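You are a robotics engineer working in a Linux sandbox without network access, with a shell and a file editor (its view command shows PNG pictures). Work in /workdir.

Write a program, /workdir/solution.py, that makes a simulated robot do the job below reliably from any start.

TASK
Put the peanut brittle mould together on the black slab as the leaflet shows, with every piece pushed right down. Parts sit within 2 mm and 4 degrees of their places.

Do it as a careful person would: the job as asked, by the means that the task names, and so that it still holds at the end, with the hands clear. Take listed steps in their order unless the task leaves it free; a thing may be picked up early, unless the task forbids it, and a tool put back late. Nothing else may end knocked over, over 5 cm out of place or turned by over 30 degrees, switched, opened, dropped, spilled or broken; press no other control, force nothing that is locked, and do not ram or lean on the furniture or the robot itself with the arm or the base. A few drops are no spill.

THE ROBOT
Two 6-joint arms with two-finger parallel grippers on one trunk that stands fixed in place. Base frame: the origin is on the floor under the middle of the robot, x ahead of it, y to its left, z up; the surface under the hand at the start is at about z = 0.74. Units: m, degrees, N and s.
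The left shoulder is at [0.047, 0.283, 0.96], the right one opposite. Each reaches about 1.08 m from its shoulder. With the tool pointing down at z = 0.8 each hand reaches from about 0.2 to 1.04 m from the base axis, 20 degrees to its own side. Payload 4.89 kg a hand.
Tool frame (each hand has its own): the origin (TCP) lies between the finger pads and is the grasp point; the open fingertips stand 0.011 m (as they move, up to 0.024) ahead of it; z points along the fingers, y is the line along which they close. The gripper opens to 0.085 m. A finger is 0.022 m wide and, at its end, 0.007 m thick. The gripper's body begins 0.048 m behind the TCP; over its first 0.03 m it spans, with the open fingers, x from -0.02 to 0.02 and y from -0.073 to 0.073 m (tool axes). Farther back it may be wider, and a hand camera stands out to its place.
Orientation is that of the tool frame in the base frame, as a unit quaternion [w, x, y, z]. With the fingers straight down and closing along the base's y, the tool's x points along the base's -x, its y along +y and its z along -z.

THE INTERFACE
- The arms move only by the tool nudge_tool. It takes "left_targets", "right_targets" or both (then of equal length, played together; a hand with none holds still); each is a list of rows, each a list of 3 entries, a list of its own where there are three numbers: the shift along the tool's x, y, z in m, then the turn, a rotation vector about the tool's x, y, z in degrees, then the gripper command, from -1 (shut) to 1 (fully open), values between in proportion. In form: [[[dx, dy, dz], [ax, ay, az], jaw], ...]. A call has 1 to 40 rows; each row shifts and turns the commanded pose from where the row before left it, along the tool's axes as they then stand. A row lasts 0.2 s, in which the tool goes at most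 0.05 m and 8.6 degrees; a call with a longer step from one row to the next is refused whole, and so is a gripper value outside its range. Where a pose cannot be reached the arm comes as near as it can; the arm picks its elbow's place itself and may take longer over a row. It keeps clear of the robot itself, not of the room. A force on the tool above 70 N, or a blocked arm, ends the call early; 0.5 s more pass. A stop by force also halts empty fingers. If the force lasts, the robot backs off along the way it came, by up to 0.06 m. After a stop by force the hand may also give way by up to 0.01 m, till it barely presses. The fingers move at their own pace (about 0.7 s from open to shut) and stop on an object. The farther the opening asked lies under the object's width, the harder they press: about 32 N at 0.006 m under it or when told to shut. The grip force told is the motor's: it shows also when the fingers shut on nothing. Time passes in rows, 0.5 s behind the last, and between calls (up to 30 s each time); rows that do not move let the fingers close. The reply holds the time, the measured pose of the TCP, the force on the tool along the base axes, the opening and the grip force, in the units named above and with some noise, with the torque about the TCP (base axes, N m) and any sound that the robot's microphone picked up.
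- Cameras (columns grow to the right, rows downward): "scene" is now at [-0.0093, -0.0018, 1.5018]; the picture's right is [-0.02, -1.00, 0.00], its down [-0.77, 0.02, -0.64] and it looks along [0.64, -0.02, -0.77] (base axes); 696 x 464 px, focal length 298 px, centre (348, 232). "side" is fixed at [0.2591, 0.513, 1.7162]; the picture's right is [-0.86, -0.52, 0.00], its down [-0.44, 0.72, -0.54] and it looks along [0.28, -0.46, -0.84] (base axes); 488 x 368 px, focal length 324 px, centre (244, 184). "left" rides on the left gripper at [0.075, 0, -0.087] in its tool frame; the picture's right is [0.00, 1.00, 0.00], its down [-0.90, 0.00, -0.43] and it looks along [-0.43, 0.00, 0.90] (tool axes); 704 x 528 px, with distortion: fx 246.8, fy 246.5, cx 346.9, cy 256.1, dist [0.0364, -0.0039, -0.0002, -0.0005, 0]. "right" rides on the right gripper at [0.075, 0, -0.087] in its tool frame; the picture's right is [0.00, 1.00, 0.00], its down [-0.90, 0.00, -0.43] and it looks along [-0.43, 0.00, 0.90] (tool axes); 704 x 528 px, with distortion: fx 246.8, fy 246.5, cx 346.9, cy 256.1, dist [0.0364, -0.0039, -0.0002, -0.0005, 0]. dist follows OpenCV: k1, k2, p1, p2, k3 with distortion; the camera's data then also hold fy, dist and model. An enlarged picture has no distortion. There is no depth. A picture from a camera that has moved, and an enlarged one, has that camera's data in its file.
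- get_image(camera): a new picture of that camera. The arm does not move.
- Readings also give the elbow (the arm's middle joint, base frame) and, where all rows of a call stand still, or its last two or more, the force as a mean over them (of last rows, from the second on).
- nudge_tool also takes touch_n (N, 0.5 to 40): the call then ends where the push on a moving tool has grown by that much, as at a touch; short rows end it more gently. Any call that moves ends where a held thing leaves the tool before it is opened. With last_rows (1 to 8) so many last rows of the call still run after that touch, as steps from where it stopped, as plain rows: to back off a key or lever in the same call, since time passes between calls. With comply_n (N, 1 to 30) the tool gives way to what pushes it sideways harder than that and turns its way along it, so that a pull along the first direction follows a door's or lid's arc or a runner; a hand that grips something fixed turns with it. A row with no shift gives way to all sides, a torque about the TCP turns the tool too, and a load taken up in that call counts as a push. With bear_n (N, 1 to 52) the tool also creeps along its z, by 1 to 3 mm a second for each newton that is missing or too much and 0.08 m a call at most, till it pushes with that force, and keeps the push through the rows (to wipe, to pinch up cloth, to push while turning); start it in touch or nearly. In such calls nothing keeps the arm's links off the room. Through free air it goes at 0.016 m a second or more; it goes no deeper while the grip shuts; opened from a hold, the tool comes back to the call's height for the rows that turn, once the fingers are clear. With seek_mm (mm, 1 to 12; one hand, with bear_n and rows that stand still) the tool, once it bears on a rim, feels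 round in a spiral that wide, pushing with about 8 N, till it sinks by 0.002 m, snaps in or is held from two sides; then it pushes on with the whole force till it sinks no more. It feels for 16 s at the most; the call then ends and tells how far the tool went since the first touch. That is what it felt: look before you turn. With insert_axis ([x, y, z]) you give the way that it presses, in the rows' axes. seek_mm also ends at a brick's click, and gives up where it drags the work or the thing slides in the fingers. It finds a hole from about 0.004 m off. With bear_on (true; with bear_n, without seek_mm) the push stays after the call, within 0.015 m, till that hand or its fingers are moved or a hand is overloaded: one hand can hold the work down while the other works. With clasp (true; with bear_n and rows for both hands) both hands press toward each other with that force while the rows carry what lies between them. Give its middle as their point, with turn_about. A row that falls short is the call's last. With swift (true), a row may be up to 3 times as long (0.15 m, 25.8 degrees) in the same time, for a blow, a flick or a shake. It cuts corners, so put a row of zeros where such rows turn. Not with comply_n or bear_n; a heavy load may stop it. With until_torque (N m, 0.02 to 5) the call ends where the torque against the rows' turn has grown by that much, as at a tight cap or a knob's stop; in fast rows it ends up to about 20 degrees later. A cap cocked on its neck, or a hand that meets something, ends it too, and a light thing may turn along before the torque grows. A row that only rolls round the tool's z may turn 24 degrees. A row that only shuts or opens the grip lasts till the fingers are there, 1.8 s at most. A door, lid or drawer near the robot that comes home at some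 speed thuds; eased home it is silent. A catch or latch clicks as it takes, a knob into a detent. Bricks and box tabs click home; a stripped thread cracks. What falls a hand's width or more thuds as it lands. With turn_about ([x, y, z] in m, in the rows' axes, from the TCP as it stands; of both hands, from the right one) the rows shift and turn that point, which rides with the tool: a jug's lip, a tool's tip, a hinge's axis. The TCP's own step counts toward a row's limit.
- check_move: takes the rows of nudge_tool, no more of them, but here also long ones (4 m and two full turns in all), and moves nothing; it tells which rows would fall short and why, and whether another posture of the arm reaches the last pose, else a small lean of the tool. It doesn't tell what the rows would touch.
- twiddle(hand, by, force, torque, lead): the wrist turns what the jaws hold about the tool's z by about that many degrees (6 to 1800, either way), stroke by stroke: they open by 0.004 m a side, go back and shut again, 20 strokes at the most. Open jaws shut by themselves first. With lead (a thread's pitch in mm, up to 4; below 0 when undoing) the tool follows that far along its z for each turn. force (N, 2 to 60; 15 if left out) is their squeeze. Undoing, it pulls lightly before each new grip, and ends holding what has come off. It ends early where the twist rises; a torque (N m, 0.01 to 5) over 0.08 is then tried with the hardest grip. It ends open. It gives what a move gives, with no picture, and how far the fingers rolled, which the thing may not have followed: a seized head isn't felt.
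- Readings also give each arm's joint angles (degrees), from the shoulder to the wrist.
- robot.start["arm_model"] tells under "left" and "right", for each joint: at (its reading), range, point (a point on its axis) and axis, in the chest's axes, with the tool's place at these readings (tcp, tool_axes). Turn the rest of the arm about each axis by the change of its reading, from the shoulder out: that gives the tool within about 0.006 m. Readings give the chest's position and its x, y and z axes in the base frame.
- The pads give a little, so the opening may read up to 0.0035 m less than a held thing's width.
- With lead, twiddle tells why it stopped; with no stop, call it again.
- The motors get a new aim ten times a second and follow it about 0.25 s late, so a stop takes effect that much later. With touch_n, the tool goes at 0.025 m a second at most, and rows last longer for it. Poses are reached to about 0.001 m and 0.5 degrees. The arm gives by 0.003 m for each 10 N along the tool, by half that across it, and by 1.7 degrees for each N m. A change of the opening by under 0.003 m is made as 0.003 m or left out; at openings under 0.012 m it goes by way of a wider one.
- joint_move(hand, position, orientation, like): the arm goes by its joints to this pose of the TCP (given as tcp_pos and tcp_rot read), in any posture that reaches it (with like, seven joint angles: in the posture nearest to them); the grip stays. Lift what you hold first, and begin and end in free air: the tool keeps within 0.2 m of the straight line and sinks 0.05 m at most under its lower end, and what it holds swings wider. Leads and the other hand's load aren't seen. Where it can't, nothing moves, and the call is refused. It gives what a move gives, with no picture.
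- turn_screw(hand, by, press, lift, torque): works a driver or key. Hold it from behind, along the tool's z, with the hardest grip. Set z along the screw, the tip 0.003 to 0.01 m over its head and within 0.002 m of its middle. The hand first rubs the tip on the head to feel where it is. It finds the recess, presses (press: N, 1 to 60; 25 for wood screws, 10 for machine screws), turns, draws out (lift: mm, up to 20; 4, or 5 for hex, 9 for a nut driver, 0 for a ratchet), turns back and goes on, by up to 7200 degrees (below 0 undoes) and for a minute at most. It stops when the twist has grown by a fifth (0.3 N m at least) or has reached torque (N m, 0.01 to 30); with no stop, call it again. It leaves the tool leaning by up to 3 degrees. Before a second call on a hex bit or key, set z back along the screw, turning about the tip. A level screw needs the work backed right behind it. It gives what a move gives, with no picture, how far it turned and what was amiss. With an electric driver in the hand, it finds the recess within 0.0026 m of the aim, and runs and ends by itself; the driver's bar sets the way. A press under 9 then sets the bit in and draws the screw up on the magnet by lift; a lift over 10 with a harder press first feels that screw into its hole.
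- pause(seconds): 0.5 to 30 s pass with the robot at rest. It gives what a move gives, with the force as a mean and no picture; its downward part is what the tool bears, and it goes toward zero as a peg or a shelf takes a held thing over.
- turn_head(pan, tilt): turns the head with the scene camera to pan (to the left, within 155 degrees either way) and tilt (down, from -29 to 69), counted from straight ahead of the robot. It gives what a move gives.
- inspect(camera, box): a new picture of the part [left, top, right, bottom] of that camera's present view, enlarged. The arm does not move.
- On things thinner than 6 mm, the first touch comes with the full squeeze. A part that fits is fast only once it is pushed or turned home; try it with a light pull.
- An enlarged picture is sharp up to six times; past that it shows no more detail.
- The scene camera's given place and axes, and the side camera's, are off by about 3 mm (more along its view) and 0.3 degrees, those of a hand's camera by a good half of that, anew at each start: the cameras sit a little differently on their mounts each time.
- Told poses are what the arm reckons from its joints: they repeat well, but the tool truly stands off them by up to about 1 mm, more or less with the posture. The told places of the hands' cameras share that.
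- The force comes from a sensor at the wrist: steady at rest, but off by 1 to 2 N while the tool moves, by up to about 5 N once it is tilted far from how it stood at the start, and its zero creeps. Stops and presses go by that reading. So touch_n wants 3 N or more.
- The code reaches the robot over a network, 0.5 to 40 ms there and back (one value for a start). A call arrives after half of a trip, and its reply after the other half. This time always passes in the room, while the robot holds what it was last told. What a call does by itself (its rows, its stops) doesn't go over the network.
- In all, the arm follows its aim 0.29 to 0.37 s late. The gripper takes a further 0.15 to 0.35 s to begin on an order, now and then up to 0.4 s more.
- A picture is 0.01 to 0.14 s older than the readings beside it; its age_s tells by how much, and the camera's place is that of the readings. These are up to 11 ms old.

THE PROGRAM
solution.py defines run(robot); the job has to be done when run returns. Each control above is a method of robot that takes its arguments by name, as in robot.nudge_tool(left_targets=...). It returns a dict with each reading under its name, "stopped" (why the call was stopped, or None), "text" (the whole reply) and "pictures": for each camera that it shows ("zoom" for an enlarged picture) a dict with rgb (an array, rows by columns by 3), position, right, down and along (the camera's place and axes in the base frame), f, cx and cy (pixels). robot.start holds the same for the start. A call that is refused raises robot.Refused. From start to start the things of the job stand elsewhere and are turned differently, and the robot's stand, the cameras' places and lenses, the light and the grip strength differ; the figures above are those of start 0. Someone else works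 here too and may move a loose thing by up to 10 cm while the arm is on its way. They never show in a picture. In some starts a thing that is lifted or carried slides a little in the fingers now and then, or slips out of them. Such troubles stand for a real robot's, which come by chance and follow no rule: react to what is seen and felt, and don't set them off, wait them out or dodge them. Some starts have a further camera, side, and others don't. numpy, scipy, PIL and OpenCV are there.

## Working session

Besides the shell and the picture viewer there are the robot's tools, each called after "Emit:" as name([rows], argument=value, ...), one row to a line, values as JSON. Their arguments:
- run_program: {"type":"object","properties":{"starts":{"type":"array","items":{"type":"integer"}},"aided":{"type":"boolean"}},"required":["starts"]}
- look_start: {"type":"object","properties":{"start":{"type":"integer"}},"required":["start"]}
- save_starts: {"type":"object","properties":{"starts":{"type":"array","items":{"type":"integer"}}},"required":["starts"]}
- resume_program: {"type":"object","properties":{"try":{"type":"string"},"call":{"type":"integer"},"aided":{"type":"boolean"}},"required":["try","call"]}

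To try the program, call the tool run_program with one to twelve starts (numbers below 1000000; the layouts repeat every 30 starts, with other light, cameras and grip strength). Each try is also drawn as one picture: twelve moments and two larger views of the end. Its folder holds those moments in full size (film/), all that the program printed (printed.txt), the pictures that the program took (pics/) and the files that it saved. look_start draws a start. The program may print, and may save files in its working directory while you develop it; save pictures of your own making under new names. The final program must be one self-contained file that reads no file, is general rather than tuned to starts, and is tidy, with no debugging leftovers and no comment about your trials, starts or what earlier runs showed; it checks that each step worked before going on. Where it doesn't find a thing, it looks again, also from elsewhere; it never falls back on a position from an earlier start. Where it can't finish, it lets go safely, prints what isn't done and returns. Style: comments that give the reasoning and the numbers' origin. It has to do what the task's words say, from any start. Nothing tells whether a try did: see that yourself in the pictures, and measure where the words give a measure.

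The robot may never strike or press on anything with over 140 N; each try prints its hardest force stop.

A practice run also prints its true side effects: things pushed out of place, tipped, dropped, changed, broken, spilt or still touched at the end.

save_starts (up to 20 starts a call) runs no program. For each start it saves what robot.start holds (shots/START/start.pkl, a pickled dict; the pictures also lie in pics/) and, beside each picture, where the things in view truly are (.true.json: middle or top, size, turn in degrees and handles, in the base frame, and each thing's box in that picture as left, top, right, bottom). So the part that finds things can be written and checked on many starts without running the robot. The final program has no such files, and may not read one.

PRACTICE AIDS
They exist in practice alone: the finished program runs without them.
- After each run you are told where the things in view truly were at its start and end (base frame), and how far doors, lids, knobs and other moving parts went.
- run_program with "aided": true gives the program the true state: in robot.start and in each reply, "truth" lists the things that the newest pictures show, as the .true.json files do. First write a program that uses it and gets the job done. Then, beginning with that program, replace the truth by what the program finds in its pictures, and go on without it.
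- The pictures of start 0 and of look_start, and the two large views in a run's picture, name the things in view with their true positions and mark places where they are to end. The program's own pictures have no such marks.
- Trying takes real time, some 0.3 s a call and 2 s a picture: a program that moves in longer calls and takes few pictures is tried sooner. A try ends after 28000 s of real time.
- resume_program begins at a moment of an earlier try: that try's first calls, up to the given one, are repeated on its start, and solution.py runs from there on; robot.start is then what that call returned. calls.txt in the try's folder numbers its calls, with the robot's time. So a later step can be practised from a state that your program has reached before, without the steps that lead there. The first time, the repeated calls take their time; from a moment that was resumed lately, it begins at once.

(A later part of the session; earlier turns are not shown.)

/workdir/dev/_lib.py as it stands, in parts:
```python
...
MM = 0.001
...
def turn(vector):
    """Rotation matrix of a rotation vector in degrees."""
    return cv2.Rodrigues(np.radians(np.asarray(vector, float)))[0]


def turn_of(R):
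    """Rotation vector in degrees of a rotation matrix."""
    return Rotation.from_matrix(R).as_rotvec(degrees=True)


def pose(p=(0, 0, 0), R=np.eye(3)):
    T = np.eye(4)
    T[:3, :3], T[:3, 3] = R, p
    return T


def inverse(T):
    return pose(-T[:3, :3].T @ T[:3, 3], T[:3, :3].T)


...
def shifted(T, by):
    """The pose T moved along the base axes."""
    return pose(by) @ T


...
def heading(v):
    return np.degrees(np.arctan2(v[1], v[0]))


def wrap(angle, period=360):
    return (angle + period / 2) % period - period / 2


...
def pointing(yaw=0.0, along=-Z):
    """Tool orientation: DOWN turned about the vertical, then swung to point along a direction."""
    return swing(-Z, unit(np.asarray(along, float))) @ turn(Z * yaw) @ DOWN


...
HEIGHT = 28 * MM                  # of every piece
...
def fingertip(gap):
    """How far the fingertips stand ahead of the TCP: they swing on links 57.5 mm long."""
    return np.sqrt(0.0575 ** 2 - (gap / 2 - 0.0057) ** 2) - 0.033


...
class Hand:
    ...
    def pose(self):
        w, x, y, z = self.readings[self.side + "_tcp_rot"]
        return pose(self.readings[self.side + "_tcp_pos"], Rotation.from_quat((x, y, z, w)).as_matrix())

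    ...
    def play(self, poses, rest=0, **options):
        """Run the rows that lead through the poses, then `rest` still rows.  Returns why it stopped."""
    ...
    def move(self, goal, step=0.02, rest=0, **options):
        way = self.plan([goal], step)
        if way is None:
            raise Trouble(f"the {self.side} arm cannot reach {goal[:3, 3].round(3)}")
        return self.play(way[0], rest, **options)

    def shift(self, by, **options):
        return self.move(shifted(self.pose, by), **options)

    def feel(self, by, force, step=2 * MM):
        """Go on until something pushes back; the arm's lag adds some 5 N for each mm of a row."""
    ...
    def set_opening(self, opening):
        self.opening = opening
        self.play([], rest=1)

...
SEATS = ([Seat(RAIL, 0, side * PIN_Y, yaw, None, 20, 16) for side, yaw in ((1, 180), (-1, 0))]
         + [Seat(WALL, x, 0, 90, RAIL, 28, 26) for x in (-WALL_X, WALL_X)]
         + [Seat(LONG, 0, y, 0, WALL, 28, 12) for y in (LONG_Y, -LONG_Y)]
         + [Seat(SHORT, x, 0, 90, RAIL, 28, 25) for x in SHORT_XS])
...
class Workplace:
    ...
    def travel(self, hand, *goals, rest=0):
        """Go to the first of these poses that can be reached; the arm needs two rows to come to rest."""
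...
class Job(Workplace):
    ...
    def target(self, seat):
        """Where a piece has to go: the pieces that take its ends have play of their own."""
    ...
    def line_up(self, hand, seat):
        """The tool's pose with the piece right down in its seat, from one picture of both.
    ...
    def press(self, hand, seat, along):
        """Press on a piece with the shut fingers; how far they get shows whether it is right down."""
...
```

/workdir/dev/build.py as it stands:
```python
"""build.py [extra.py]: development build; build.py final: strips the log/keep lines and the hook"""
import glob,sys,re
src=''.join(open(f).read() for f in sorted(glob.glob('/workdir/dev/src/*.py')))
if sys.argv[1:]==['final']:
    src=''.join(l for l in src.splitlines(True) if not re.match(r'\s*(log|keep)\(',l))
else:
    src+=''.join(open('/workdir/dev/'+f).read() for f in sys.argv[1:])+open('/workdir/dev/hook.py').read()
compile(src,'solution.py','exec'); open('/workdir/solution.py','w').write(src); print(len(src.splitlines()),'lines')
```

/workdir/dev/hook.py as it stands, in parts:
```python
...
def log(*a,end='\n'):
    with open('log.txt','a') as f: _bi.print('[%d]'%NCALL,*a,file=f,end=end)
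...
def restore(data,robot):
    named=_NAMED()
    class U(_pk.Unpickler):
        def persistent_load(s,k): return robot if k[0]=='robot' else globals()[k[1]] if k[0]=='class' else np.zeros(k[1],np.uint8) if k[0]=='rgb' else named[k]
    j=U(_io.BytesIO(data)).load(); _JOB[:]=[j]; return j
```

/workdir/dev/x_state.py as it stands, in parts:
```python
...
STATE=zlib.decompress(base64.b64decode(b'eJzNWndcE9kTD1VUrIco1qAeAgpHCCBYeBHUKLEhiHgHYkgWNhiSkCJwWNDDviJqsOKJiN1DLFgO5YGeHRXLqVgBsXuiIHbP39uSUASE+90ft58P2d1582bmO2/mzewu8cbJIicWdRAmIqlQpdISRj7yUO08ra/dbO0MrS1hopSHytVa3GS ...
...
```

```bash
cd /workdir; grep -n "" runs/016_start0/log.txt | cut -c1-170 | sed -n 45,110p; cat runs/019_start0/log.txt runs/020_start0/log.txt | cut -c1-250 | head -70
```

```text
45:[81]    pushed: proud -0.28 [-1.2  0.5 -0.1]
46:[85]    pushed: proud -0.3 [-0.6  0.5 -0.2]
47:[88] mould [0.9  0.87] r(0.6 0.5|0.76) r(0.3 0.2|0.79)
48:[88] choose right end wall      [ 636.7 -372.9  764.5] yaw   -7.96 pitch  0.18 roll  -0.39 cost 24.6 hold [ 0.  0. 19.] [ 0.  0. -1.] 0.026
49:[91]    measure [91] end wall      [ 636.9 -372.6  763.2] yaw   -7.98 pitch  0.64 roll  -0.43 moved [ 0.1  0.3 -1.3] [0.65 0.56 0.95]
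50:[93]    measure [93] end wall      [ 636.9 -372.3  763.2] yaw   -7.94 pitch  0.48 roll  -0.41 moved [-0.1  0.3  0.1] [0.68 0.48 0.95]
51:[96]    shut 0.0101 [0.4 0.3 0.3] [-0.0003 -0.0003  0.0177]
52:[99]    line up: arm [-0.72 -0.65  0.22] [-0.04  0.05  0.08] met 0.69
53:[99]       in hand [-0.24 -0.35  0.73] [0.   0.09 0.04] [0.78 0.55]
54:[101]    down to 24.1 [0.7 0.1 0.4] [-0.23 -0.21] [-0.15 -0.32 -0.04] [-0.04, 0.1, 0.02]
55:[103]    down to 13.4 [ 0.6 -0.3  1.1] [-0.32 -0.21] [-0.27 -0.09 -0.04] [0.0, 0.02, -0.05]
56:[105]    down to 12.8 [ 0.  -0.5  0.8] [-0.51 -0.51] [-0.04  0.15 -0.27] [0.04, 0.03, -0.06]
57:[107]    down to 11.3 [ 0.1  0.1 -1.5] [-0.11 -0.4 ] [-0.15 -0.32 -0.27] [0.02, -0.14, -0.03]
58:[109]    down to 9.3 [-3.5 -1.9  0. ] [-0.52 -0.21] [-0.16  0.14 -0.27] [0.03, 0.0, -0.09]
59:[111]    down to -1.1 [-3.1 -2.8 10.9] [-0.51 -0.2 ] [-0.04  0.15 -0.15] [-0.04, -0.01, -0.02]
60:[116]    pushed: proud 0.08 [1.  0.3 1.2]
61:[120]    pushed: proud -0.4 [-3.5 -2.2 14.3]
62:[123] mould [0.84 0.84] r(1.1 0.8|0.69) r(0.6 0.7|0.68) e(0.8 0.1|0.72)
63:[123] choose right end wall      [ 588.1 -479.9  759.1] yaw   44.39 pitch  4.52 roll   2.34 cost 25.7 hold [ 0.  0. 19.] [ 0.  0. -1.] 0.026
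64:[125]    measure [125] end wall      [ 588.  -479.7  758.5] yaw   44.24 pitch  5.09 roll   2.36 moved [ 0.1  0.2 -0.7] [0.77 0.53 0.95]
65:[127]    measure [127] end wall      [ 587.7 -479.3  758.3] yaw   44.29 pitch  4.85 roll   2.35 moved [ 0.1  0.5 -0.2] [0.78 0.49 0.95]
66:[130]    shut 0.0101 [ 0.5 -0.3  0.5] [0.0004 0.001  0.0198]
67:[133]    line up: arm [ 0.24 -0.01 -0.68] [-0.06  0.18  0.12] met 0.63
68:[133]       in hand [-0.12 -0.16 -2.  ] [-0.   -0.1  -0.08] [0.74 0.5 ]
69:[135]    down to 21.5 [0.6 0.6 1. ] [0.64 0.38] [-0.17  0.1   0.18] [-0.01, 0.12, 0.02]
70:[137]    down to 1.4 [0.2 0.9 0.9] [0.54 0.4 ] [-0.17 -0.01 -0.05] [-0.07, -0.06, 0.01]
71:[142]    pushed: proud -0.11 [0.  0.2 1.1]
72:[146]    pushed: proud -0.17 [0.  0.5 2. ]
73:[149] mould [0.85 0.85] r(1.0 0.9|0.68) r(0.8 1.0|0.76) e(0.7 0.3|0.70) e(0.8 0.1|0.75)
74:[156]    found long divider  [649.6 255.8 763.9] yaw  178.47 pitch -0.12 roll  -1.56 10.6
75:[156] choose left long divider  [649.6 255.8 763.9] yaw  178.47 pitch -0.12 roll  -1.56 cost 22.5 hold [ 0.  0. 19.] [ 0.  0. -1.] 0.019
76:[158]    measure [158] long divider  [648.9 256.2 763.2] yaw  178.44 pitch -1.37 roll  -1.83 moved [ 0.7 -0.3 -0.7] [0.74 0.48 0.95]
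77:[160]    measure [160] long divider  [648.3 256.3 763. ] yaw  178.43 pitch -1.23 roll  -1.87 moved [ 0.6 -0.1 -0.2] [0.81 0.52 0.95]
78:[163]    shut 0.0029 [ 0.1  0.8 -0.3] [-0.0001  0.      0.0182]
79:[164]       STOP t 331.4 stopped in row 8 (left hand): the held thing left the tool; the commanded pose is now the measured one
80:[164] TROUBLE a long divider slipped out of the fingers
81:[172]    found long divider  [650.  256.  763.3] yaw  178.44 pitch -0.01 roll  -0.01 8.4
82:[172] choose left long divider  [650.  256.  763.3] yaw  178.44 pitch -0.01 roll  -0.01 cost 22.7 hold [10.  0. 19.] [ 0.  0. -1.] 0.019
83:[174]    measure [174] long divider  [648.9 256.2 763.3] yaw  178.44 pitch -0.75 roll   0.06 moved [ 1.1 -0.2  0. ] [0.73 0.5  0.95]
84:[176]    measure [176] long divider  [648.7 256.4 763.2] yaw  178.42 pitch -0.76 roll   0.12 moved [ 0.3 -0.2 -0.1] [0.74 0.48 0.95]
85:[179]    shut 0.0031 [-0.4  0.5 -0.6] [-0.0104 -0.0002  0.0196]
86:[182]    line up: arm [ 0.   -1.21 -0.85] [-0.12  0.09 -0.05] met 0.7
87:[182]       in hand [-3.65  0.75  0.53] [-0.    0.04 -0.05] [0.74 0.37]
88:[184]    down to 14.8 [-1.7  0.6  0.4] [-1.33  0.38] [-0.16 -0.3  -0.22] [-0.2, -0.04, -0.07]
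89:[186]    down to 14.6 [-1.6  0.1  0.9] [-1.33  0.38] [-0.16 -0.3  -0.22] [-0.08, -0.06, -0.08]
90:[188]    down to 14.6 [-1.7  0.2  0.9] [-1.43  0.37] [-0.16 -0.14 -0.22] [-0.04, -0.09, -0.08]
91:[190]    down to 14.6 [-1.4 -3.4  0.1] [-1.12  0.29] [-0.48 -0.31  0.1 ] [0.0, -0.04, -0.03]
92:[192]    down to 7.3 [-1.4  0.6 -0.7] [-2.37  0.34] [-0.24 -0.22 -0.06] [-0.14, -0.08, -0.06]
93:[194]    down to 3.7 [-5.4 -1.5 21.1] [-2.25  0.55] [-0.4  -0.23 -0.06] [-0.24, 0.13, -0.04]
94:[199]    pushed: proud 3.05 [-4.4 -0.5  1.4]
95:[203]    pushed: proud -0.92 [ 0.3 17.9 11.5]
96:[206] mould [0.58 0.  ] r(0.7 1.0|0.42) r(1.0 1.0|0.43) e(0.6 0.3|0.00) e(1.0 0.2|0.03) l(4.4 0.1|0.14)
97:[206] TROUBLE the mould is not as it should be
98:[211] slab slab          [608.9 -57.5 749. ] yaw  -92.51 pitch -0.00 roll  -0.00 [0.85 0.63]
99:[218]    gone short divider [ 664.5 -176.1  765.7] yaw  -11.14 pitch  0.95 roll   0.43 0.0
100:[218]    found short divider [ 662.  -229.7  765.3] yaw  177.39 pitch  0.18 roll   0.49 6.6
101:[218]    found short divider [ 660.4 -268.3  765.8] yaw  177.26 pitch  0.37 roll   0.61 5.8
102:[218] mould [0.84 0.76] r(0.7 1.8|0.66) r(0.8 2.0|0.70) e(0.5 3.1|0.66) e(0.9 2.6|0.57) l(12.7 14.2|0.25)
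103:[221]    pushed: proud 0.2 [-0.7 -0.3  2.4]
104:[225]    pushed: proud 0.26 [0.3 0.2 1.2]
105:[229]    pushed: proud 0.01 [ 0.2 -0.1  2. ]
106:[233]    pushed: proud -0.35 [-3.7 -1.8 14.3]
107:[237]    pushed: proud -0.33 [ 0.  -0.1  1. ]
108:[241]    pushed: proud -0.38 [0.1 0.7 1.5]
109:[249]    found long divider  [626.  -39.9 780.8] yaw  -96.17 pitch -2.98 roll  -3.28 7.3
110:[249] choose left long divider  [626.  -39.9 780.8] yaw  -96.17 pitch -2.98 roll  -3.28 cost 0.9 hold [ 0.  0. 19.] [ 0.  0. -1.] 0.019
[2] {'name': 'stone slab', 'centre': [0.604, 0.045, 0.759], 'size': [0.3, 0.2, 0.038], 'yaw': -88.0, 'tilt': 0, 'foot_top_z': [0.74, 0.778]}
[2] {'name': 'grooved rail', 'centre': [0.531, 0.042, 0.773], 'size': [0.276, 0.022, 0.028], 'yaw': 92.0, 'tilt': 4, 'foot_top_z': [0.758, 0.787]}
[2] {'name': 'grooved rail', 'centre': [0.677, 0.048, 0.772], 'size': [0.276, 0.022, 0.028], 'yaw': -88.0, 'tilt': 0, 'foot_top_z': [0.758, 0.786]}
[2] {'name': 'end wall', 'centre': [0.6, 0.153, 0.772], 'size': [0.137, 0.01, 0.028], 'yaw': 2.0, 'tilt': 0, 'foot_top_z': [0.758, 0.787]}
[2] {'name': 'end wall', 'centre': [0.609, -0.063, 0.772], 'size': [0.137, 0.01, 0.028], 'yaw': 2.0, 'tilt': 0, 'foot_top_z': [0.758, 0.786]}
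[8] 0.06 -10 5 0.69 [-0.1  0.3  1.4]
[11] 0.06 10 5 0.01 [0.4 0.2 1.8]
[14] 0.106 3.5 30 0.19 [0.4 0.  1.9]
[17] -0.106 3.5 30 0.66 [-0.6 -0.8  3.4]
[20] 0.06 -10 5 0.39 [-0.3  0.3  1.4]
[23] 0.06 10 5 0.31 [ 0.4 -0.2  1.2]
[26] 0.06 -10 5 0.19 [0.  0.5 1. ]
[29] 0.06 10 5 0.07 [-0.5  0.1  0.7]
[32] 0.106 3.5 30 0.2 [-0.4 -0.2  4. ]
[35] -0.106 3.5 30 0.02 [ 1.2 -0.4  3.4]
[38] 0.06 -10 5 0.19 [ 0.3 -0.4  0.8]
[41] 0.06 10 5 -0.03 [0.  0.  0.7]
[44] {'name': 'stone slab', 'centre': [0.604, 0.045, 0.759], 'size': [0.3, 0.2, 0.038], 'yaw': -88.0, 'tilt': 0, 'foot_top_z': [0.74, 0.778]}
[44] {'name': 'grooved rail', 'centre': [0.531, 0.042, 0.773], 'size': [0.276, 0.022, 0.028], 'yaw': 92.0, 'tilt': 4, 'foot_top_z': [0.758, 0.787]}
[44] {'name': 'grooved rail', 'centre': [0.677, 0.048, 0.772], 'size': [0.276, 0.022, 0.028], 'yaw': -88.0, 'tilt': 0, 'foot_top_z': [0.758, 0.786]}
[44] {'name': 'end wall', 'centre': [0.6, 0.153, 0.772], 'size': [0.137, 0.01, 0.028], 'yaw': 2.0, 'tilt': 0, 'foot_top_z': [0.758, 0.787]}
[44] {'name': 'end wall', 'centre': [0.609, -0.063, 0.772], 'size': [0.137, 0.01, 0.028], 'yaw': 2.0, 'tilt': 0, 'foot_top_z': [0.758, 0.786]}
[44] real 194 cpu 1 sim 451.4
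[3] touch 0.61
[5]     [-1.94 -0.27  5.11] 0.21
[7]     [-4.94 -1.09 10.57] -0.39
[9]     [-10.34  -3.88  21.19] -1.09
[10] pressed groo [0.53, 0.042, 0.772] t0 [0.758, 0.786] | groo [0.677, 0.048, 0.772] t0 [0.758, 0.786] | end  [0.599, 0.153, 0.777] t4 [0.758, 0.795] | end  [0.608, -0.063, 0.776] t4 [0.758, 0.795] |
[12] released groo [0.531, 0.042, 0.772] t2 [0.758, 0.787] | groo [0.677, 0.048, 0.772] t0 [0.758, 0.786] | end  [0.6, 0.153, 0.775] t2 [0.758, 0.791] | end  [0.609, -0.063, 0.774] t2 [0.758, 0.791] |
[14] touch -0.03
[16]     [-1.88 -0.7   4.71] -0.43
[18]     [-5.24 -1.22 10.67] -1.03
[20]     [-9.62 -2.77 20.37] -2.73
[21] pressed groo [0.531, 0.042, 0.772] t0 [0.758, 0.786] | groo [0.677, 0.048, 0.772] t0 [0.758, 0.786] | end  [0.599, 0.153, 0.777] t4 [0.758, 0.795] | end  [0.608, -0.063, 0.776] t4 [0.758, 0.795] |
[23] released groo [0.531, 0.042, 0.772] t1 [0.758, 0.786] | groo [0.677, 0.048, 0.772] t0 [0.758, 0.786] | end  [0.6, 0.153, 0.776] t3 [0.758, 0.793] | end  [0.609, -0.063, 0.775] t3 [0.758, 0.793] |
[25] touch -0.45
[27]     [-1.86 -0.04  4.15] -0.95
[29]     [-4.67 -1.69  9.67] -1.25
[31]     [-7.64 -2.14 11.77] -5.45
[32] pressed groo [0.531, 0.042, 0.772] t1 [0.758, 0.786] | groo [0.677, 0.048, 0.772] t0 [0.758, 0.786] | end  [0.6, 0.153, 0.775] t3 [0.758, 0.793] | end  [0.608, -0.063, 0.775] t3 [0.758, 0.792] |
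[34] released groo [0.531, 0.042, 0.773] t4 [0.758, 0.787] | groo [0.677, 0.048, 0.772] t0 [0.758, 0.786] | end  [0.6, 0.153, 0.773] t0 [0.758, 0.787] | end  [0.609, -0.063, 0.772] t0 [0.758, 0.786] |
[37] side touch [ 0.1  14.64 32.55]
[39]     [ 2.64 -0.03  0.  ] [ 0.09 14.34 32.65]
[41]     [ 5.24  0.08 -0.59] [ 0.08 14.14 32.65]
[42] pushed groo [0.53, 0.042, 0.772] t0 [0.758, 0.786] | groo [0.677, 0.048, 0.772] t0 [0.758, 0.786] | end  [0.599, 0.153, 0.777] t4 [0.758, 0.796] | end  [0.608, -0.063, 0.777] t4 [0.758, 0.795] |
[44] released groo [0.531, 0.042, 0.773] t4 [0.758, 0.787] | groo [0.677, 0.048, 0.772] t0 [0.758, 0.786] | end  [0.6, 0.153, 0.772] t0 [0.758, 0.787] | end  [0.609, -0.063, 0.772] t0 [0.758, 0.786] |
[49] real 180 cpu 1 sim 426.6
```

```bash
cd /workdir; cat > dev/x_probe.py <<'E'

def run(robot):
    job=restore(STATE,robot); job.readings.update(robot.start); h=job.right; seat=SEATS[2]
    def truth(tag):
        r=robot.get_image(camera='scene')
        T=[t for t in r['truth'] if t['name'] in('grooved rail','end wall') and abs(t['centre'][1]-0.05)<0.2]
        log(tag,*['%s %s t%s %s |'%(t['name'][:4],t['centre'],t['tilt'],t['foot_top_z']) for t in T]); return T
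    def rest(p=[]):
        h.play(p,rest=3); return np.array(h.readings.get('right_mean force',h.force)),np.array(h.readings['right_torque'])
    piece=h.held; down=job.line_up(h,seat)
    rel=lambda:((inverse(down)@h.pose)[:3,3]/MM).round(1)
    for _ in range(2): h.move(shifted(down,Z*0.030),step=4*MM,rest=1)
    for _ in range(8):
        if rel()[2]<-1: h.feel(Z*(-0.005+rel()[2]*MM),9,MM); truth('in %s'%rel())
    h.held=None; job.seated[seat]=piece; piece.T=job.target(seat); h.set_opening(0.024); T=truth('released'); h.shift(0.04*Z)
    rails=[t for t in T if t['name']=='grooved rail']; worst=max(rails,key=lambda t:t['tilt'])
    place=job.slab.T@seat.T; out=place[:3,0]*np.sign((np.array(worst['centre'])-place[:3,3])@place[:3,0])
    for gap,tilt in ((0.045,1.5),(0.045,4),(0.085,3)):
        R=pointing(wrap(heading(out)+90,180)); side=np.sign(R[:,1]@out)
        R=turn(np.cross(Z,out)*tilt)@R
        tip=place[:3,3]+out*0.081+Z*HEIGHT/2
        T0=pose(tip-R@(0,side*(gap/2+0.0035),fingertip(gap)),R)
        h.opening=gap; job.travel(h,shifted(T0,0.02*Z),rest=2); h.feel(-0.025*Z,3,MM); truth('touch gap %s tilt %s %s'%(h.gap,tilt,((h.pose[:3,3]-T0[:3,3])/MM).round(1)))
        f=np.zeros(3); cmd=np.zeros(3)
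        for want in (10,20,30,40,48):
            lat=-out*want*0.1
            d=np.r_[(f-lat)[:2]*0.2,-(want-f[2])*0.25]*MM; cmd+=d
            f,t=rest([shifted(h.pose,d)])
            T=truth('%s F out %.1f side %.1f z %.1f  T %.2f lean %.1f gap %s'%(((h.pose[:3,3]-T0[:3,3])/MM).round(1),-f@out,f@np.cross(Z,out),f[2],t@np.cross(Z,out),turn_of(h.pose[:3,:3]@R.T)@np.cross(Z,out)+tilt,h.gap))
        h.play([shifted(h.pose,-cmd),shifted(h.pose,-cmd+0.02*Z)]); T=truth('released')
        if max(t['tilt'] for t in T)<1: break
E
python3 dev/build.py x_state.py x_probe.py
```

```text
1717 lines
```

Emit:
resume_program(try="016_start0", call=98, aided=true)

```text
start 0: the program ran to its end; ended at 242 s after 38 calls; force stops 0; side effects: none; picture: runs/024_start0/film.png
truly, at the start (base frame, m): stone slab middle [0.603, 0.045, 0.759], turned -88.0 degrees; grooved rail middle [0.663, 0.458, 0.76], turned -18.0 degrees; grooved rail middle [0.651, 0.349, 0.764], turned 179.0 degrees; long divider middle [0.649, 0.301, 0.764], turned -1.0 degrees; long divider middle [0.648, 0.257, 0.764], turned -1.0 degrees; end wall middle [0.637, -0.372, 0.764], turned -8.0 degrees; end wall middle [0.588, -0.479, 0.759], turned 44.0 degrees; short divider middle [0.664, -0.177, 0.764], turned -8.0 degrees; short divider middle [0.659, -0.216, 0.764], turned -8.0 degrees; short divider middle [0.653, -0.255, 0.764], turned -8.0 degrees; short divider middle [0.648, -0.293, 0.764], turned -8.0 degrees; short divider middle [0.642, -0.332, 0.764], turned -8.0 degrees; divider board middle [0.647, -0.296, 0.75], turned -98.0 degrees; rail board middle [0.65, 0.331, 0.75], turned -91.0 degrees; leaflet middle [0.918, 0.047, 0.873], turned -89.0 degrees
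truly, at the end (base frame, m): stone slab middle [0.603, 0.045, 0.759], turned -88.0 degrees; grooved rail middle [0.53, 0.042, 0.772], turned 92.0 degrees; grooved rail middle [0.676, 0.047, 0.772], turned -88.0 degrees; long divider middle [0.649, 0.301, 0.764], turned -1.0 degrees; long divider middle [0.648, 0.257, 0.764], turned -1.0 degrees; end wall middle [0.599, 0.152, 0.772], turned 2.0 degrees; end wall middle [0.588, -0.479, 0.759], turned 44.0 degrees; short divider middle [0.664, -0.177, 0.764], turned -8.0 degrees; short divider middle [0.659, -0.216, 0.764], turned -8.0 degrees; short divider middle [0.653, -0.254, 0.764], turned -8.0 degrees; short divider middle [0.648, -0.293, 0.764], turned -8.0 degrees; short divider middle [0.642, -0.332, 0.764], turned -8.0 degrees; rail board middle [0.65, 0.331, 0.75], turned -91.0 degrees; leaflet middle [0.918, 0.047, 0.873], turned -89.0 degrees
```

```bash
cd /workdir; sed 's/groo //g; s/\[0.758, /[/g' runs/024_start0/log.txt
```

```text
[2]    line up: arm [-0.8  -0.56 -0.  ] [-0.04  0.05  0.07] met 0.69
[2]       in hand [-0.05 -0.13  0.58] [0.   0.11 0.01] [0.79 0.56]
[6] in [  0.7  -0.2 -10.9] [0.53, 0.042, 0.772] t0 [0.786] | [0.676, 0.048, 0.773] t3 [0.787] | end  [0.598, 0.153, 0.784] t2 [0.767, 0.801] |
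[8] in [  0.8  -0.2 -10.6] [0.53, 0.042, 0.772] t0 [0.786] | [0.676, 0.048, 0.773] t4 [0.787] | end  [0.598, 0.153, 0.784] t3 [0.766, 0.801] |
[10] in [  0.7  -0.2 -10.5] [0.53, 0.042, 0.772] t0 [0.786] | [0.676, 0.048, 0.773] t4 [0.787] | end  [0.598, 0.153, 0.783] t3 [0.766, 0.801] |
[12] in [  0.7  -0.2 -10.4] [0.53, 0.042, 0.772] t0 [0.786] | [0.676, 0.048, 0.773] t4 [0.787] | end  [0.598, 0.153, 0.783] t3 [0.766, 0.801] |
[14] in [  0.7  -0.2 -10.4] [0.53, 0.042, 0.772] t0 [0.786] | [0.676, 0.048, 0.773] t4 [0.787] | end  [0.598, 0.153, 0.783] t3 [0.766, 0.801] |
[16] in [ 0.6 -0.2 -9.6] [0.53, 0.042, 0.772] t1 [0.787] | [0.677, 0.048, 0.772] t0 [0.786] | end  [0.599, 0.153, 0.783] t2 [0.766, 0.799] |
[18] in [-0.5 -0.3 -4.7] [0.531, 0.042, 0.773] t3 [0.787] | [0.677, 0.048, 0.772] t0 [0.786] | end  [0.6, 0.153, 0.778] t0 [0.764, 0.792] |
[20] in [ 0.2  0.1 -0.4] [0.53, 0.042, 0.772] t0 [0.786] | [0.676, 0.048, 0.772] t3 [0.787] | end  [0.599, 0.153, 0.774] t2 [0.791] |
[22] released [0.53, 0.042, 0.772] t0 [0.786] | [0.676, 0.048, 0.772] t3 [0.787] | end  [0.599, 0.153, 0.774] t2 [0.791] |
[26] touch gap 0.0449 tilt 1.5 [-0.5  0.5  1.8] [0.531, 0.042, 0.772] t2 [0.787] | [0.677, 0.048, 0.772] t0 [0.786] | end  [0.599, 0.153, 0.772] t0 [0.786] |
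[28] [-0.4  0.2 -0. ] F out 0.3 side -0.0 z 1.9  T -0.06 lean 1.5 gap 0.0449 [0.531, 0.042, 0.772] t2 [0.787] | [0.677, 0.048, 0.772] t0 [0.786] | end  [0.599, 0.153, 0.772] t0 [0.786] |
[30] [ 1.1  0.4 -1. ] F out -1.5 side -1.0 z 7.9  T -0.17 lean 1.1 gap 0.0456 [0.531, 0.042, 0.772] t2 [0.787] | [0.677, 0.048, 0.772] t0 [0.786] | end  [0.599, 0.153, 0.772] t0 [0.786] |
[32] [ 2.1  0.7 -1.4] F out -0.6 side -0.3 z 18.1  T 0.01 lean 1.3 gap 0.0468 [0.531, 0.042, 0.772] t2 [0.787] | [0.677, 0.048, 0.772] t0 [0.786] | end  [0.599, 0.153, 0.772] t0 [0.786] |
[34] [ 2.9  0.1 -1.7] F out 0.9 side -1.1 z 27.2  T 0.38 lean 1.4 gap 0.048 [0.53, 0.042, 0.772] t0 [0.786] | [0.677, 0.048, 0.772] t0 [0.786] | end  [0.599, 0.153, 0.772] t0 [0.786] |
[36] [ 4.4  0.8 -2.7] F out 1.4 side -1.2 z 34.2  T 0.57 lean 2.1 gap 0.0497 [0.53, 0.042, 0.772] t0 [0.786] | [0.676, 0.048, 0.772] t0 [0.786] | end  [0.599, 0.153, 0.772] t0 [0.786] |
[38] released [0.53, 0.042, 0.772] t0 [0.786] | [0.676, 0.047, 0.772] t0 [0.786] | end  [0.599, 0.152, 0.772] t0 [0.786] |
[38] real 79 cpu 1 sim 241.9
```

```bash
cd /workdir; cat > dev/x_probe.py <<'E'

def run(robot):
    job=restore(STATE,robot); job.readings.update(robot.start); h=job.right; seat=SEATS[2]
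    def truth(tag):
        r=robot.get_image(camera='scene')
        T=[t for t in r['truth'] if t['name'] in('grooved rail','end wall') and abs(t['centre'][1]-0.05)<0.2]
        log(tag,*['%s %s t%s %s |'%(t['name'][:4],t['centre'],t['tilt'],t['foot_top_z']) for t in T]); return T
    def rest(p=[]):
        h.play(p,rest=3); return np.array(h.readings.get('right_mean force',h.force)),np.array(h.readings['right_torque'])
    piece=h.held; down=job.line_up(h,seat)
    rel=lambda:((inverse(down)@h.pose)[:3,3]/MM).round(1)
    for _ in range(2): h.move(shifted(down,Z*0.030),step=4*MM,rest=1)
    h.feel(-0.006*Z,9,MM); truth('in %s'%rel())
    H=h.pose[2,3]-down[2,3]+3*MM
    h.play([shifted(h.pose,-Z*H*k/3) for k in (1,2,3)],rest=1); truth('pushed %s %s'%(rel(),h.force))
    h.held=None; job.seated[seat]=piece; piece.T=job.target(seat); h.set_opening(0.024); T=truth('released'); h.shift(0.04*Z)
    rails=[t for t in T if t['name']=='grooved rail']; worst=max(rails,key=lambda t:t['tilt'])
    place=job.slab.T@seat.T; out=place[:3,0]*np.sign((np.array(worst['centre'])-place[:3,3])@place[:3,0])
    for along in (0,-0.045,0.045):
        R=pointing(wrap(heading(out),180))
        T0=pose(place[:3,3]+out*along+Z*(HEIGHT/2+fingertip(0)),R)
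        h.opening=0; job.travel(h,shifted(T0,0.03*Z),rest=4); h.feel(-0.035*Z,3,MM); truth('touch along %s %s'%(along,((h.pose[:3,3]-T0[:3,3])/MM).round(1)))
        f=np.zeros(3); cmd=np.zeros(3)
        for want in (10,17,24,32,40,48):
            d=np.r_[0,0,-(want-f[2])*0.3]*MM; cmd+=d
            f,t=rest([shifted(h.pose,d)])
            T=truth('%s F out %.1f side %.1f z %.1f  T %.2f gap %s'%(((h.pose[:3,3]-T0[:3,3])/MM).round(1),-f@out,f@np.cross(Z,out),f[2],t@np.cross(Z,out),h.gap))
            if max(t['tilt'] for t in T)<1: break
        h.play([shifted(h.pose,-cmd),shifted(h.pose,-cmd+0.02*Z)]); T=truth('released')
        if max(t['tilt'] for t in T)<1: break
E
python3 dev/build.py x_state.py x_probe.py
```

```text
1716 lines
```

Emit:
resume_program(try="016_start0", call=98, aided=true)

```text
start 0: the program ran to its end; ended at 266 s after 62 calls; force stops 0; side effects: none; picture: runs/025_start0/film.png
truly, at the start (base frame, m): stone slab middle [0.603, 0.045, 0.759], turned -88.0 degrees; grooved rail middle [0.663, 0.458, 0.76], turned -18.0 degrees; grooved rail middle [0.651, 0.349, 0.764], turned 179.0 degrees; long divider middle [0.649, 0.301, 0.764], turned -1.0 degrees; long divider middle [0.648, 0.257, 0.764], turned -1.0 degrees; end wall middle [0.637, -0.372, 0.764], turned -8.0 degrees; end wall middle [0.588, -0.479, 0.759], turned 44.0 degrees; short divider middle [0.664, -0.177, 0.764], turned -8.0 degrees; short divider middle [0.659, -0.216, 0.764], turned -8.0 degrees; short divider middle [0.653, -0.255, 0.764], turned -8.0 degrees; short divider middle [0.648, -0.293, 0.764], turned -8.0 degrees; short divider middle [0.642, -0.332, 0.764], turned -8.0 degrees; divider board middle [0.647, -0.296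, 0.75], turned -98.0 degrees; rail board middle [0.65, 0.331, 0.75], turned -91.0 degrees; leaflet middle [0.918, 0.047, 0.873], turned -89.0 degrees
truly, at the end (base frame, m): stone slab middle [0.604, 0.045, 0.759], turned -88.0 degrees; grooved rail middle [0.53, 0.042, 0.772], turned 92.0 degrees; grooved rail middle [0.676, 0.048, 0.772], turned -88.0 degrees; long divider middle [0.649, 0.301, 0.764], turned -1.0 degrees; long divider middle [0.648, 0.257, 0.764], turned -1.0 degrees; end wall middle [0.599, 0.153, 0.772], turned 2.0 degrees; end wall middle [0.588, -0.479, 0.759], turned 44.0 degrees; short divider middle [0.664, -0.177, 0.764], turned -8.0 degrees; short divider middle [0.659, -0.216, 0.764], turned -8.0 degrees; short divider middle [0.653, -0.254, 0.764], turned -8.0 degrees; short divider middle [0.648, -0.293, 0.764], turned -8.0 degrees; short divider middle [0.642, -0.332, 0.764], turned -8.0 degrees; rail board middle [0.65, 0.331, 0.75], turned -91.0 degrees; leaflet middle [0.918, 0.047, 0.873], turned -89.0 degrees
```

```bash
cd /workdir; sed 's/groo //g; s/\[0.758, /[/g' runs/025_start0/log.txt
```

```text
[2]    line up: arm [-0.76 -0.63 -0.06] [-0.04  0.06  0.07] met 0.69
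[2]       in hand [-0.05 -0.12  0.5 ] [0.   0.11 0.02] [0.79 0.56]
[6] in [  0.    0.1 -25.2] [0.531, 0.042, 0.772] t0 [0.786] | [0.676, 0.048, 0.772] t0 [0.786] | end  [0.599, 0.153, 0.797] t0 [0.783, 0.812] |
[8] pushed [0.7 0.2 1.4] [-1.7 -1.7  8. ] [0.53, 0.042, 0.772] t0 [0.786] | [0.676, 0.048, 0.772] t1 [0.786] | end  [0.599, 0.153, 0.772] t0 [0.786] |
[10] released [0.53, 0.042, 0.772] t0 [0.786] | [0.676, 0.048, 0.772] t1 [0.786] | end  [0.599, 0.153, 0.772] t0 [0.786] |
[14] touch along 0 [ 0.6 -0.3 -0. ] [0.53, 0.042, 0.772] t0 [0.786] | [0.676, 0.048, 0.772] t1 [0.786] | end  [0.599, 0.153, 0.772] t0 [0.786] |
[16] [ 0.7 -0.2 -0.1] F out 0.6 side -0.9 z 6.0  T 0.12 gap 0.0 [0.53, 0.042, 0.772] t0 [0.786] | [0.676, 0.048, 0.772] t1 [0.786] | end  [0.599, 0.153, 0.772] t0 [0.786] |
[18] [ 0.7 -0.2 -0.2] F out 1.9 side -2.1 z 12.0  T 0.21 gap 0.0 [0.53, 0.042, 0.772] t0 [0.786] | [0.676, 0.048, 0.772] t1 [0.786] | end  [0.599, 0.153, 0.772] t0 [0.786] |
[20] [ 0.7 -0.2 -0.2] F out 3.9 side -3.6 z 19.7  T 0.28 gap 0.0 [0.53, 0.042, 0.772] t0 [0.786] | [0.676, 0.048, 0.772] t1 [0.786] | end  [0.599, 0.153, 0.772] t0 [0.786] |
[22] [ 0.7 -0.1 -0.2] F out 5.3 side -4.8 z 25.8  T 0.32 gap 0.0 [0.53, 0.042, 0.772] t0 [0.786] | [0.676, 0.048, 0.772] t1 [0.786] | end  [0.599, 0.153, 0.772] t0 [0.786] |
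[24] [ 0.7 -0.1 -0.3] F out 7.5 side -6.7 z 35.2  T 0.38 gap 0.0 [0.53, 0.042, 0.772] t0 [0.786] | [0.676, 0.048, 0.772] t1 [0.786] | end  [0.599, 0.153, 0.772] t0 [0.786] |
[26] [ 0.8 -0.1 -0.3] F out 9.0 side -8.0 z 41.4  T 0.45 gap 0.0 [0.53, 0.042, 0.772] t0 [0.786] | [0.676, 0.048, 0.772] t1 [0.786] | end  [0.599, 0.153, 0.772] t0 [0.786] |
[28] released [0.53, 0.042, 0.772] t0 [0.786] | [0.676, 0.048, 0.772] t1 [0.786] | end  [0.599, 0.153, 0.772] t0 [0.786] |
[31] touch along -0.045 [-0.1  0.1  0.1] [0.53, 0.042, 0.772] t0 [0.786] | [0.676, 0.048, 0.772] t1 [0.786] | end  [0.599, 0.153, 0.772] t0 [0.786] |
[33] [-0.1  0.1 -0.1] F out 1.3 side -1.1 z 6.6  T 0.00 gap 0.0 [0.53, 0.042, 0.772] t0 [0.786] | [0.676, 0.048, 0.772] t1 [0.786] | end  [0.599, 0.153, 0.772] t0 [0.786] |
[35] [-0.1  0.2 -0.1] F out 2.8 side -2.5 z 12.9  T 0.04 gap 0.0 [0.53, 0.042, 0.772] t0 [0.786] | [0.676, 0.048, 0.772] t1 [0.786] | end  [0.599, 0.153, 0.772] t0 [0.786] |
[37] [-0.1  0.2 -0.1] F out 4.2 side -3.8 z 19.1  T 0.13 gap 0.0 [0.53, 0.042, 0.772] t0 [0.786] | [0.676, 0.048, 0.772] t1 [0.786] | end  [0.599, 0.153, 0.772] t0 [0.786] |
[39] [-0.1  0.2 -0.2] F out 6.1 side -5.6 z 27.2  T 0.14 gap 0.0 [0.53, 0.042, 0.772] t0 [0.786] | [0.676, 0.048, 0.772] t1 [0.786] | end  [0.599, 0.153, 0.772] t0 [0.786] |
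[41] [ 0.2  0.6 -0.3] F out 7.6 side -6.6 z 34.9  T 0.25 gap 0.0 [0.53, 0.042, 0.772] t0 [0.786] | [0.676, 0.048, 0.772] t1 [0.786] | end  [0.599, 0.153, 0.772] t0 [0.786] |
[43] [ 0.3  0.7 -0.4] F out 6.6 side -5.8 z 42.4  T 0.26 gap 0.0 [0.53, 0.042, 0.772] t0 [0.786] | [0.676, 0.048, 0.772] t1 [0.786] | end  [0.599, 0.153, 0.772] t0 [0.786] |
[45] released [0.53, 0.042, 0.772] t0 [0.786] | [0.676, 0.048, 0.772] t1 [0.786] | end  [0.599, 0.153, 0.772] t0 [0.786] |
[48] touch along 0.045 [1.  0.4 0.1] [0.53, 0.042, 0.772] t0 [0.786] | [0.676, 0.048, 0.772] t1 [0.786] | end  [0.599, 0.153, 0.772] t0 [0.786] |
[50] [1.1 0.4 0. ] F out 0.6 side -0.4 z 5.8  T 0.17 gap 0.0 [0.53, 0.042, 0.772] t0 [0.786] | [0.676, 0.048, 0.772] t1 [0.786] | end  [0.599, 0.153, 0.772] t0 [0.786] |
[52] [1.1 0.4 0. ] F out 2.0 side -1.5 z 11.6  T 0.22 gap 0.0 [0.53, 0.042, 0.772] t0 [0.786] | [0.676, 0.048, 0.772] t1 [0.786] | end  [0.599, 0.153, 0.772] t0 [0.786] |
[54] [ 1.1  0.5 -0.1] F out 3.6 side -2.8 z 19.2  T 0.29 gap 0.0 [0.53, 0.042, 0.772] t0 [0.786] | [0.676, 0.048, 0.772] t1 [0.786] | end  [0.599, 0.153, 0.772] t0 [0.786] |
[56] [ 1.1  0.7 -0.1] F out 1.9 side -1.0 z 25.6  T 0.26 gap 0.0 [0.53, 0.042, 0.772] t0 [0.786] | [0.676, 0.048, 0.772] t1 [0.786] | end  [0.599, 0.153, 0.772] t0 [0.786] |
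[58] [ 1.2  0.7 -0.1] F out 3.7 side -2.5 z 33.1  T 0.33 gap 0.0 [0.53, 0.042, 0.772] t0 [0.786] | [0.676, 0.048, 0.772] t1 [0.786] | end  [0.599, 0.153, 0.772] t0 [0.786] |
[60] [ 1.2  0.8 -0.2] F out 5.6 side -3.8 z 40.7  T 0.38 gap 0.0 [0.53, 0.042, 0.772] t0 [0.786] | [0.676, 0.048, 0.772] t1 [0.786] | end  [0.599, 0.153, 0.772] t0 [0.786] |
[62] released [0.53, 0.042, 0.772] t0 [0.786] | [0.676, 0.048, 0.772] t1 [0.786] | end  [0.599, 0.153, 0.772] t0 [0.786] |
[62] real 113 cpu 1 sim 266.3
```

```bash
cd /workdir; cat > dev/x_probe.py <<'E'

def run(robot):
    job=restore(STATE,robot); job.readings.update(robot.start); h=job.right; seat=SEATS[2]
    def truth(tag):
        r=robot.get_image(camera='scene')
        T=[t for t in r['truth'] if t['name'] in('grooved rail','end wall') and abs(t['centre'][1]-0.05)<0.2]
        log(tag,*['%s %s t%s %s |'%(t['name'][:4],t['centre'],t['tilt'],t['foot_top_z']) for t in T]); return T
    def rest(p=[]):
        h.play(p,rest=3); return np.array(h.readings.get('right_mean force',h.force)),np.array(h.readings['right_torque'])
    piece=h.held; down=job.line_up(h,seat)
    rel=lambda:((inverse(down)@h.pose)[:3,3]/MM).round(1)
    for _ in range(2): h.move(shifted(down,Z*0.030),step=4*MM,rest=1)
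    for _ in range(3):
        if rel()[2]<-0.5: h.feel(Z*(-0.006+rel()[2]*MM),14,MM); truth('in %s'%rel())
    h.held=None; job.seated[seat]=piece; piece.T=job.target(seat); h.set_opening(0.024); T=truth('released'); h.shift(0.04*Z)
    if T[-1]['centre'][2]>0.7725: job.press(h,seat,0); T=truth('pressed')
    rails=[t for t in T if t['name']=='grooved rail']; worst=max(rails,key=lambda t:t['tilt'])
    place=job.slab.T@seat.T; out=place[:3,0]*np.sign((np.array(worst['centre'])-place[:3,3])@place[:3,0])
    for gap,tilt in ((0.045,2),(0.045,4),(0.085,3),(0.085,5)):
        R=pointing(wrap(heading(out)+90,180)); side=np.sign(R[:,1]@out)
        R=turn(np.cross(Z,out)*tilt)@R
        tip=place[:3,3]+out*0.079+Z*HEIGHT/2
        T0=pose(tip-R@(0,side*(gap/2+0.0035),fingertip(gap)),R)
        h.opening=gap; job.travel(h,shifted(T0,0.02*Z),rest=4); h.feel(-0.025*Z,3,MM); truth('touch gap %s tilt %s %s'%(h.gap,tilt,((h.pose[:3,3]-T0[:3,3])/MM).round(1)))
        f=np.zeros(3); cmd=np.zeros(3)
        for want in (10,18,26,34,42,48):
            d=np.r_[f[:2]*0.15,-(want-f[2])*0.3]*MM; cmd+=d
            f,t=rest([shifted(h.pose,d)])
            T=truth('%s F out %.1f side %.1f z %.1f  T %.2f lean %.1f gap %s'%(((h.pose[:3,3]-T0[:3,3])/MM).round(1),-f@out,f@np.cross(Z,out),f[2],t@np.cross(Z,out),turn_of(h.pose[:3,:3]@R.T)@np.cross(Z,out)+tilt,h.gap))
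            if max(t['tilt'] for t in T)<1: break
        h.play([shifted(h.pose,-cmd),shifted(h.pose,-cmd+0.02*Z)]); T=truth('released')
        if max(t['tilt'] for t in T)<1: break
E
python3 dev/build.py x_state.py x_probe.py
```

```text
1718 lines
```

Emit:
resume_program(try="016_start0", call=98, aided=true)

```text
start 0: the program ran to its end; ended at 239 s after 25 calls; force stops 0; side effects: none; picture: runs/026_start0/film.png
truly, at the start (base frame, m): stone slab middle [0.603, 0.045, 0.759], turned -88.0 degrees; grooved rail middle [0.663, 0.458, 0.76], turned -18.0 degrees; grooved rail middle [0.651, 0.349, 0.764], turned 179.0 degrees; long divider middle [0.649, 0.301, 0.764], turned -1.0 degrees; long divider middle [0.648, 0.257, 0.764], turned -1.0 degrees; end wall middle [0.637, -0.372, 0.764], turned -8.0 degrees; end wall middle [0.588, -0.479, 0.759], turned 44.0 degrees; short divider middle [0.664, -0.177, 0.764], turned -8.0 degrees; short divider middle [0.659, -0.216, 0.764], turned -8.0 degrees; short divider middle [0.653, -0.255, 0.764], turned -8.0 degrees; short divider middle [0.648, -0.293, 0.764], turned -8.0 degrees; short divider middle [0.642, -0.332, 0.764], turned -8.0 degrees; divider board middle [0.647, -0.296, 0.75], turned -98.0 degrees; rail board middle [0.65, 0.331, 0.75], turned -91.0 degrees; leaflet middle [0.918, 0.047, 0.873], turned -89.0 degrees
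truly, at the end (base frame, m): stone slab middle [0.603, 0.045, 0.759], turned -88.0 degrees; grooved rail middle [0.53, 0.042, 0.772], turned 92.0 degrees; grooved rail middle [0.677, 0.048, 0.772], turned -88.0 degrees; long divider middle [0.649, 0.301, 0.764], turned -1.0 degrees; long divider middle [0.648, 0.257, 0.764], turned -1.0 degrees; end wall middle [0.6, 0.153, 0.772], turned 2.0 degrees; end wall middle [0.588, -0.479, 0.759], turned 44.0 degrees; short divider middle [0.664, -0.177, 0.764], turned -8.0 degrees; short divider middle [0.659, -0.216, 0.764], turned -8.0 degrees; short divider middle [0.653, -0.254, 0.764], turned -8.0 degrees; short divider middle [0.648, -0.293, 0.764], turned -8.0 degrees; short divider middle [0.642, -0.332, 0.764], turned -8.0 degrees; rail board middle [0.65, 0.331, 0.75], turned -91.0 degrees; leaflet middle [0.918, 0.047, 0.873], turned -89.0 degrees
```

```bash
cd /workdir; sed 's/groo //g; s/\[0.758, /[/g' runs/026_start0/log.txt
```

```text
[2]    line up: arm [-0.8  -0.56 -0.  ] [-0.04  0.05  0.07] met 0.69
[2]       in hand [-0.05 -0.13  0.58] [0.   0.11 0.01] [0.79 0.56]
[6] in [ -0.7  -0.3 -10.9] [0.531, 0.042, 0.773] t4 [0.787] | [0.677, 0.048, 0.772] t0 [0.786] | end  [0.6, 0.153, 0.784] t1 [0.769, 0.799] |
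[8] in [ -0.7  -0.3 -10.8] [0.531, 0.042, 0.773] t4 [0.787] | [0.677, 0.048, 0.772] t0 [0.786] | end  [0.6, 0.153, 0.784] t1 [0.769, 0.799] |
[10] in [ -0.7  -0.3 -10.7] [0.531, 0.042, 0.773] t4 [0.787] | [0.677, 0.048, 0.772] t0 [0.786] | end  [0.6, 0.153, 0.784] t1 [0.769, 0.799] |
[12] released [0.531, 0.042, 0.773] t4 [0.787] | [0.677, 0.048, 0.772] t0 [0.786] | end  [0.6, 0.153, 0.784] t1 [0.769, 0.8] |
[15]    pressed: proud 11.99 [0.5 0.  1.1]
[16]    pressed: proud -0.31 [-0.5 -0.3  3.1]
[18] pressed [0.53, 0.042, 0.772] t0 [0.786] | [0.677, 0.048, 0.772] t0 [0.786] | end  [0.6, 0.153, 0.772] t0 [0.786] |
[21] touch gap 0.0449 tilt 2 [ 0.4 -0.3 -0.1] [0.53, 0.042, 0.772] t0 [0.786] | [0.677, 0.048, 0.772] t0 [0.786] | end  [0.6, 0.153, 0.772] t0 [0.786] |
[23] [ 0.6 -0.3 -0.3] F out -0.6 side 0.8 z 5.8  T -0.09 lean 1.7 gap 0.0449 [0.53, 0.042, 0.772] t0 [0.786] | [0.677, 0.048, 0.772] t0 [0.786] | end  [0.6, 0.153, 0.772] t0 [0.786] |
[25] released [0.53, 0.042, 0.772] t0 [0.786] | [0.677, 0.048, 0.772] t0 [0.786] | end  [0.6, 0.153, 0.772] t0 [0.786] |
[25] real 66 cpu 0 sim 238.7
```

```bash
cd /workdir; cat > dev/x_probe.py <<'E'

def run(robot):
    job=restore(STATE,robot); job.readings.update(robot.start); h=job.right; seat=SEATS[2]
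    def truth(tag):
        r=robot.get_image(camera='scene')
        T=[t for t in r['truth'] if t['name'] in('grooved rail','end wall') and abs(t['centre'][1]-0.05)<0.2]
        log(tag,*['%s %s t%s %s |'%(t['name'][:4],t['centre'],t['tilt'],t['foot_top_z']) for t in T]); return T
    def rest(p=[]):
        h.play(p,rest=3); return np.array(h.readings.get('right_mean force',h.force)),np.array(h.readings['right_torque'])
    piece=h.held; h.held=None; job.seated[seat]=piece; piece.T=job.target(seat); T=truth('start')
    rails=[t for t in T if t['name']=='grooved rail']; worst=max(rails,key=lambda t:t['tilt'])
    place=job.slab.T@seat.T; out=place[:3,0]*np.sign((np.array(worst['centre'])-place[:3,3])@place[:3,0])
    for gap,tilt in ((0.045,0),(0.045,2),(0.045,4),(0.085,3),(0.085,5)):
        R=pointing(wrap(heading(out)+90,180)); side=np.sign(R[:,1]@out)
        R=turn(np.cross(Z,out)*tilt)@R
        tip=place[:3,3]+out*0.079+Z*HEIGHT/2
        T0=pose(tip-R@(0,side*(gap/2+0.0035),fingertip(gap)),R)
        h.opening=gap; job.travel(h,shifted(T0,0.02*Z),rest=4); h.feel(-0.025*Z,3,MM); truth('touch gap %s tilt %s %s'%(h.gap,tilt,((h.pose[:3,3]-T0[:3,3])/MM).round(1)))
        f=np.zeros(3); cmd=np.zeros(3)
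        for want in (10,18,26,34,42,48):
            d=np.r_[f[:2]*0.15,-(want-f[2])*0.3]*MM; cmd+=d
            f,t=rest([shifted(h.pose,d)])
            T=truth('%s F out %.1f side %.1f z %.1f  T %.2f lean %.1f gap %s'%(((h.pose[:3,3]-T0[:3,3])/MM).round(1),-f@out,f@np.cross(Z,out),f[2],t@np.cross(Z,out),turn_of(h.pose[:3,:3]@R.T)@np.cross(Z,out)+tilt,h.gap))
            if max(t['tilt'] for t in T)<1: break
        h.play([shifted(h.pose,-cmd),shifted(h.pose,-cmd+0.02*Z)]); T=truth('released')
        if max(t['tilt'] for t in T)<1: break
E
python3 dev/build.py x_state.py x_probe.py
```

```text
1712 lines
```

Emit:
resume_program(try="016_start0", call=121, aided=true)

```text
start 0: the program ran to its end; ended at 336 s after 86 calls; force stops 0; side effects: none; picture: runs/027_start0/film.png
truly, at the start (base frame, m): stone slab middle [0.603, 0.045, 0.759], turned -88.0 degrees; grooved rail middle [0.663, 0.458, 0.76], turned -18.0 degrees; grooved rail middle [0.651, 0.349, 0.764], turned 179.0 degrees; long divider middle [0.649, 0.301, 0.764], turned -1.0 degrees; long divider middle [0.648, 0.257, 0.764], turned -1.0 degrees; end wall middle [0.637, -0.372, 0.764], turned -8.0 degrees; end wall middle [0.588, -0.479, 0.759], turned 44.0 degrees; short divider middle [0.664, -0.177, 0.764], turned -8.0 degrees; short divider middle [0.659, -0.216, 0.764], turned -8.0 degrees; short divider middle [0.653, -0.255, 0.764], turned -8.0 degrees; short divider middle [0.648, -0.293, 0.764], turned -8.0 degrees; short divider middle [0.642, -0.332, 0.764], turned -8.0 degrees; divider board middle [0.647, -0.296, 0.75], turned -98.0 degrees; rail board middle [0.65, 0.331, 0.75], turned -91.0 degrees; leaflet middle [0.918, 0.047, 0.873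], turned -89.0 degrees
truly, at the end (base frame, m): stone slab middle [0.604, 0.045, 0.759], turned -88.0 degrees; grooved rail middle [0.531, 0.042, 0.773], turned 92.0 degrees; grooved rail middle [0.677, 0.048, 0.772], turned -88.0 degrees; long divider middle [0.649, 0.301, 0.764], turned -1.0 degrees; long divider middle [0.648, 0.257, 0.764], turned -1.0 degrees; end wall middle [0.6, 0.153, 0.772], turned 2.0 degrees; end wall middle [0.588, -0.479, 0.759], turned 44.0 degrees; short divider middle [0.664, -0.177, 0.764], turned -8.0 degrees; short divider middle [0.659, -0.216, 0.764], turned -8.0 degrees; short divider middle [0.653, -0.254, 0.764], turned -8.0 degrees; short divider middle [0.648, -0.293, 0.764], turned -8.0 degrees; short divider middle [0.642, -0.332, 0.764], turned -8.0 degrees; rail board middle [0.65, 0.331, 0.75], turned -91.0 degrees; leaflet middle [0.918, 0.047, 0.873], turned -89.0 degrees
```

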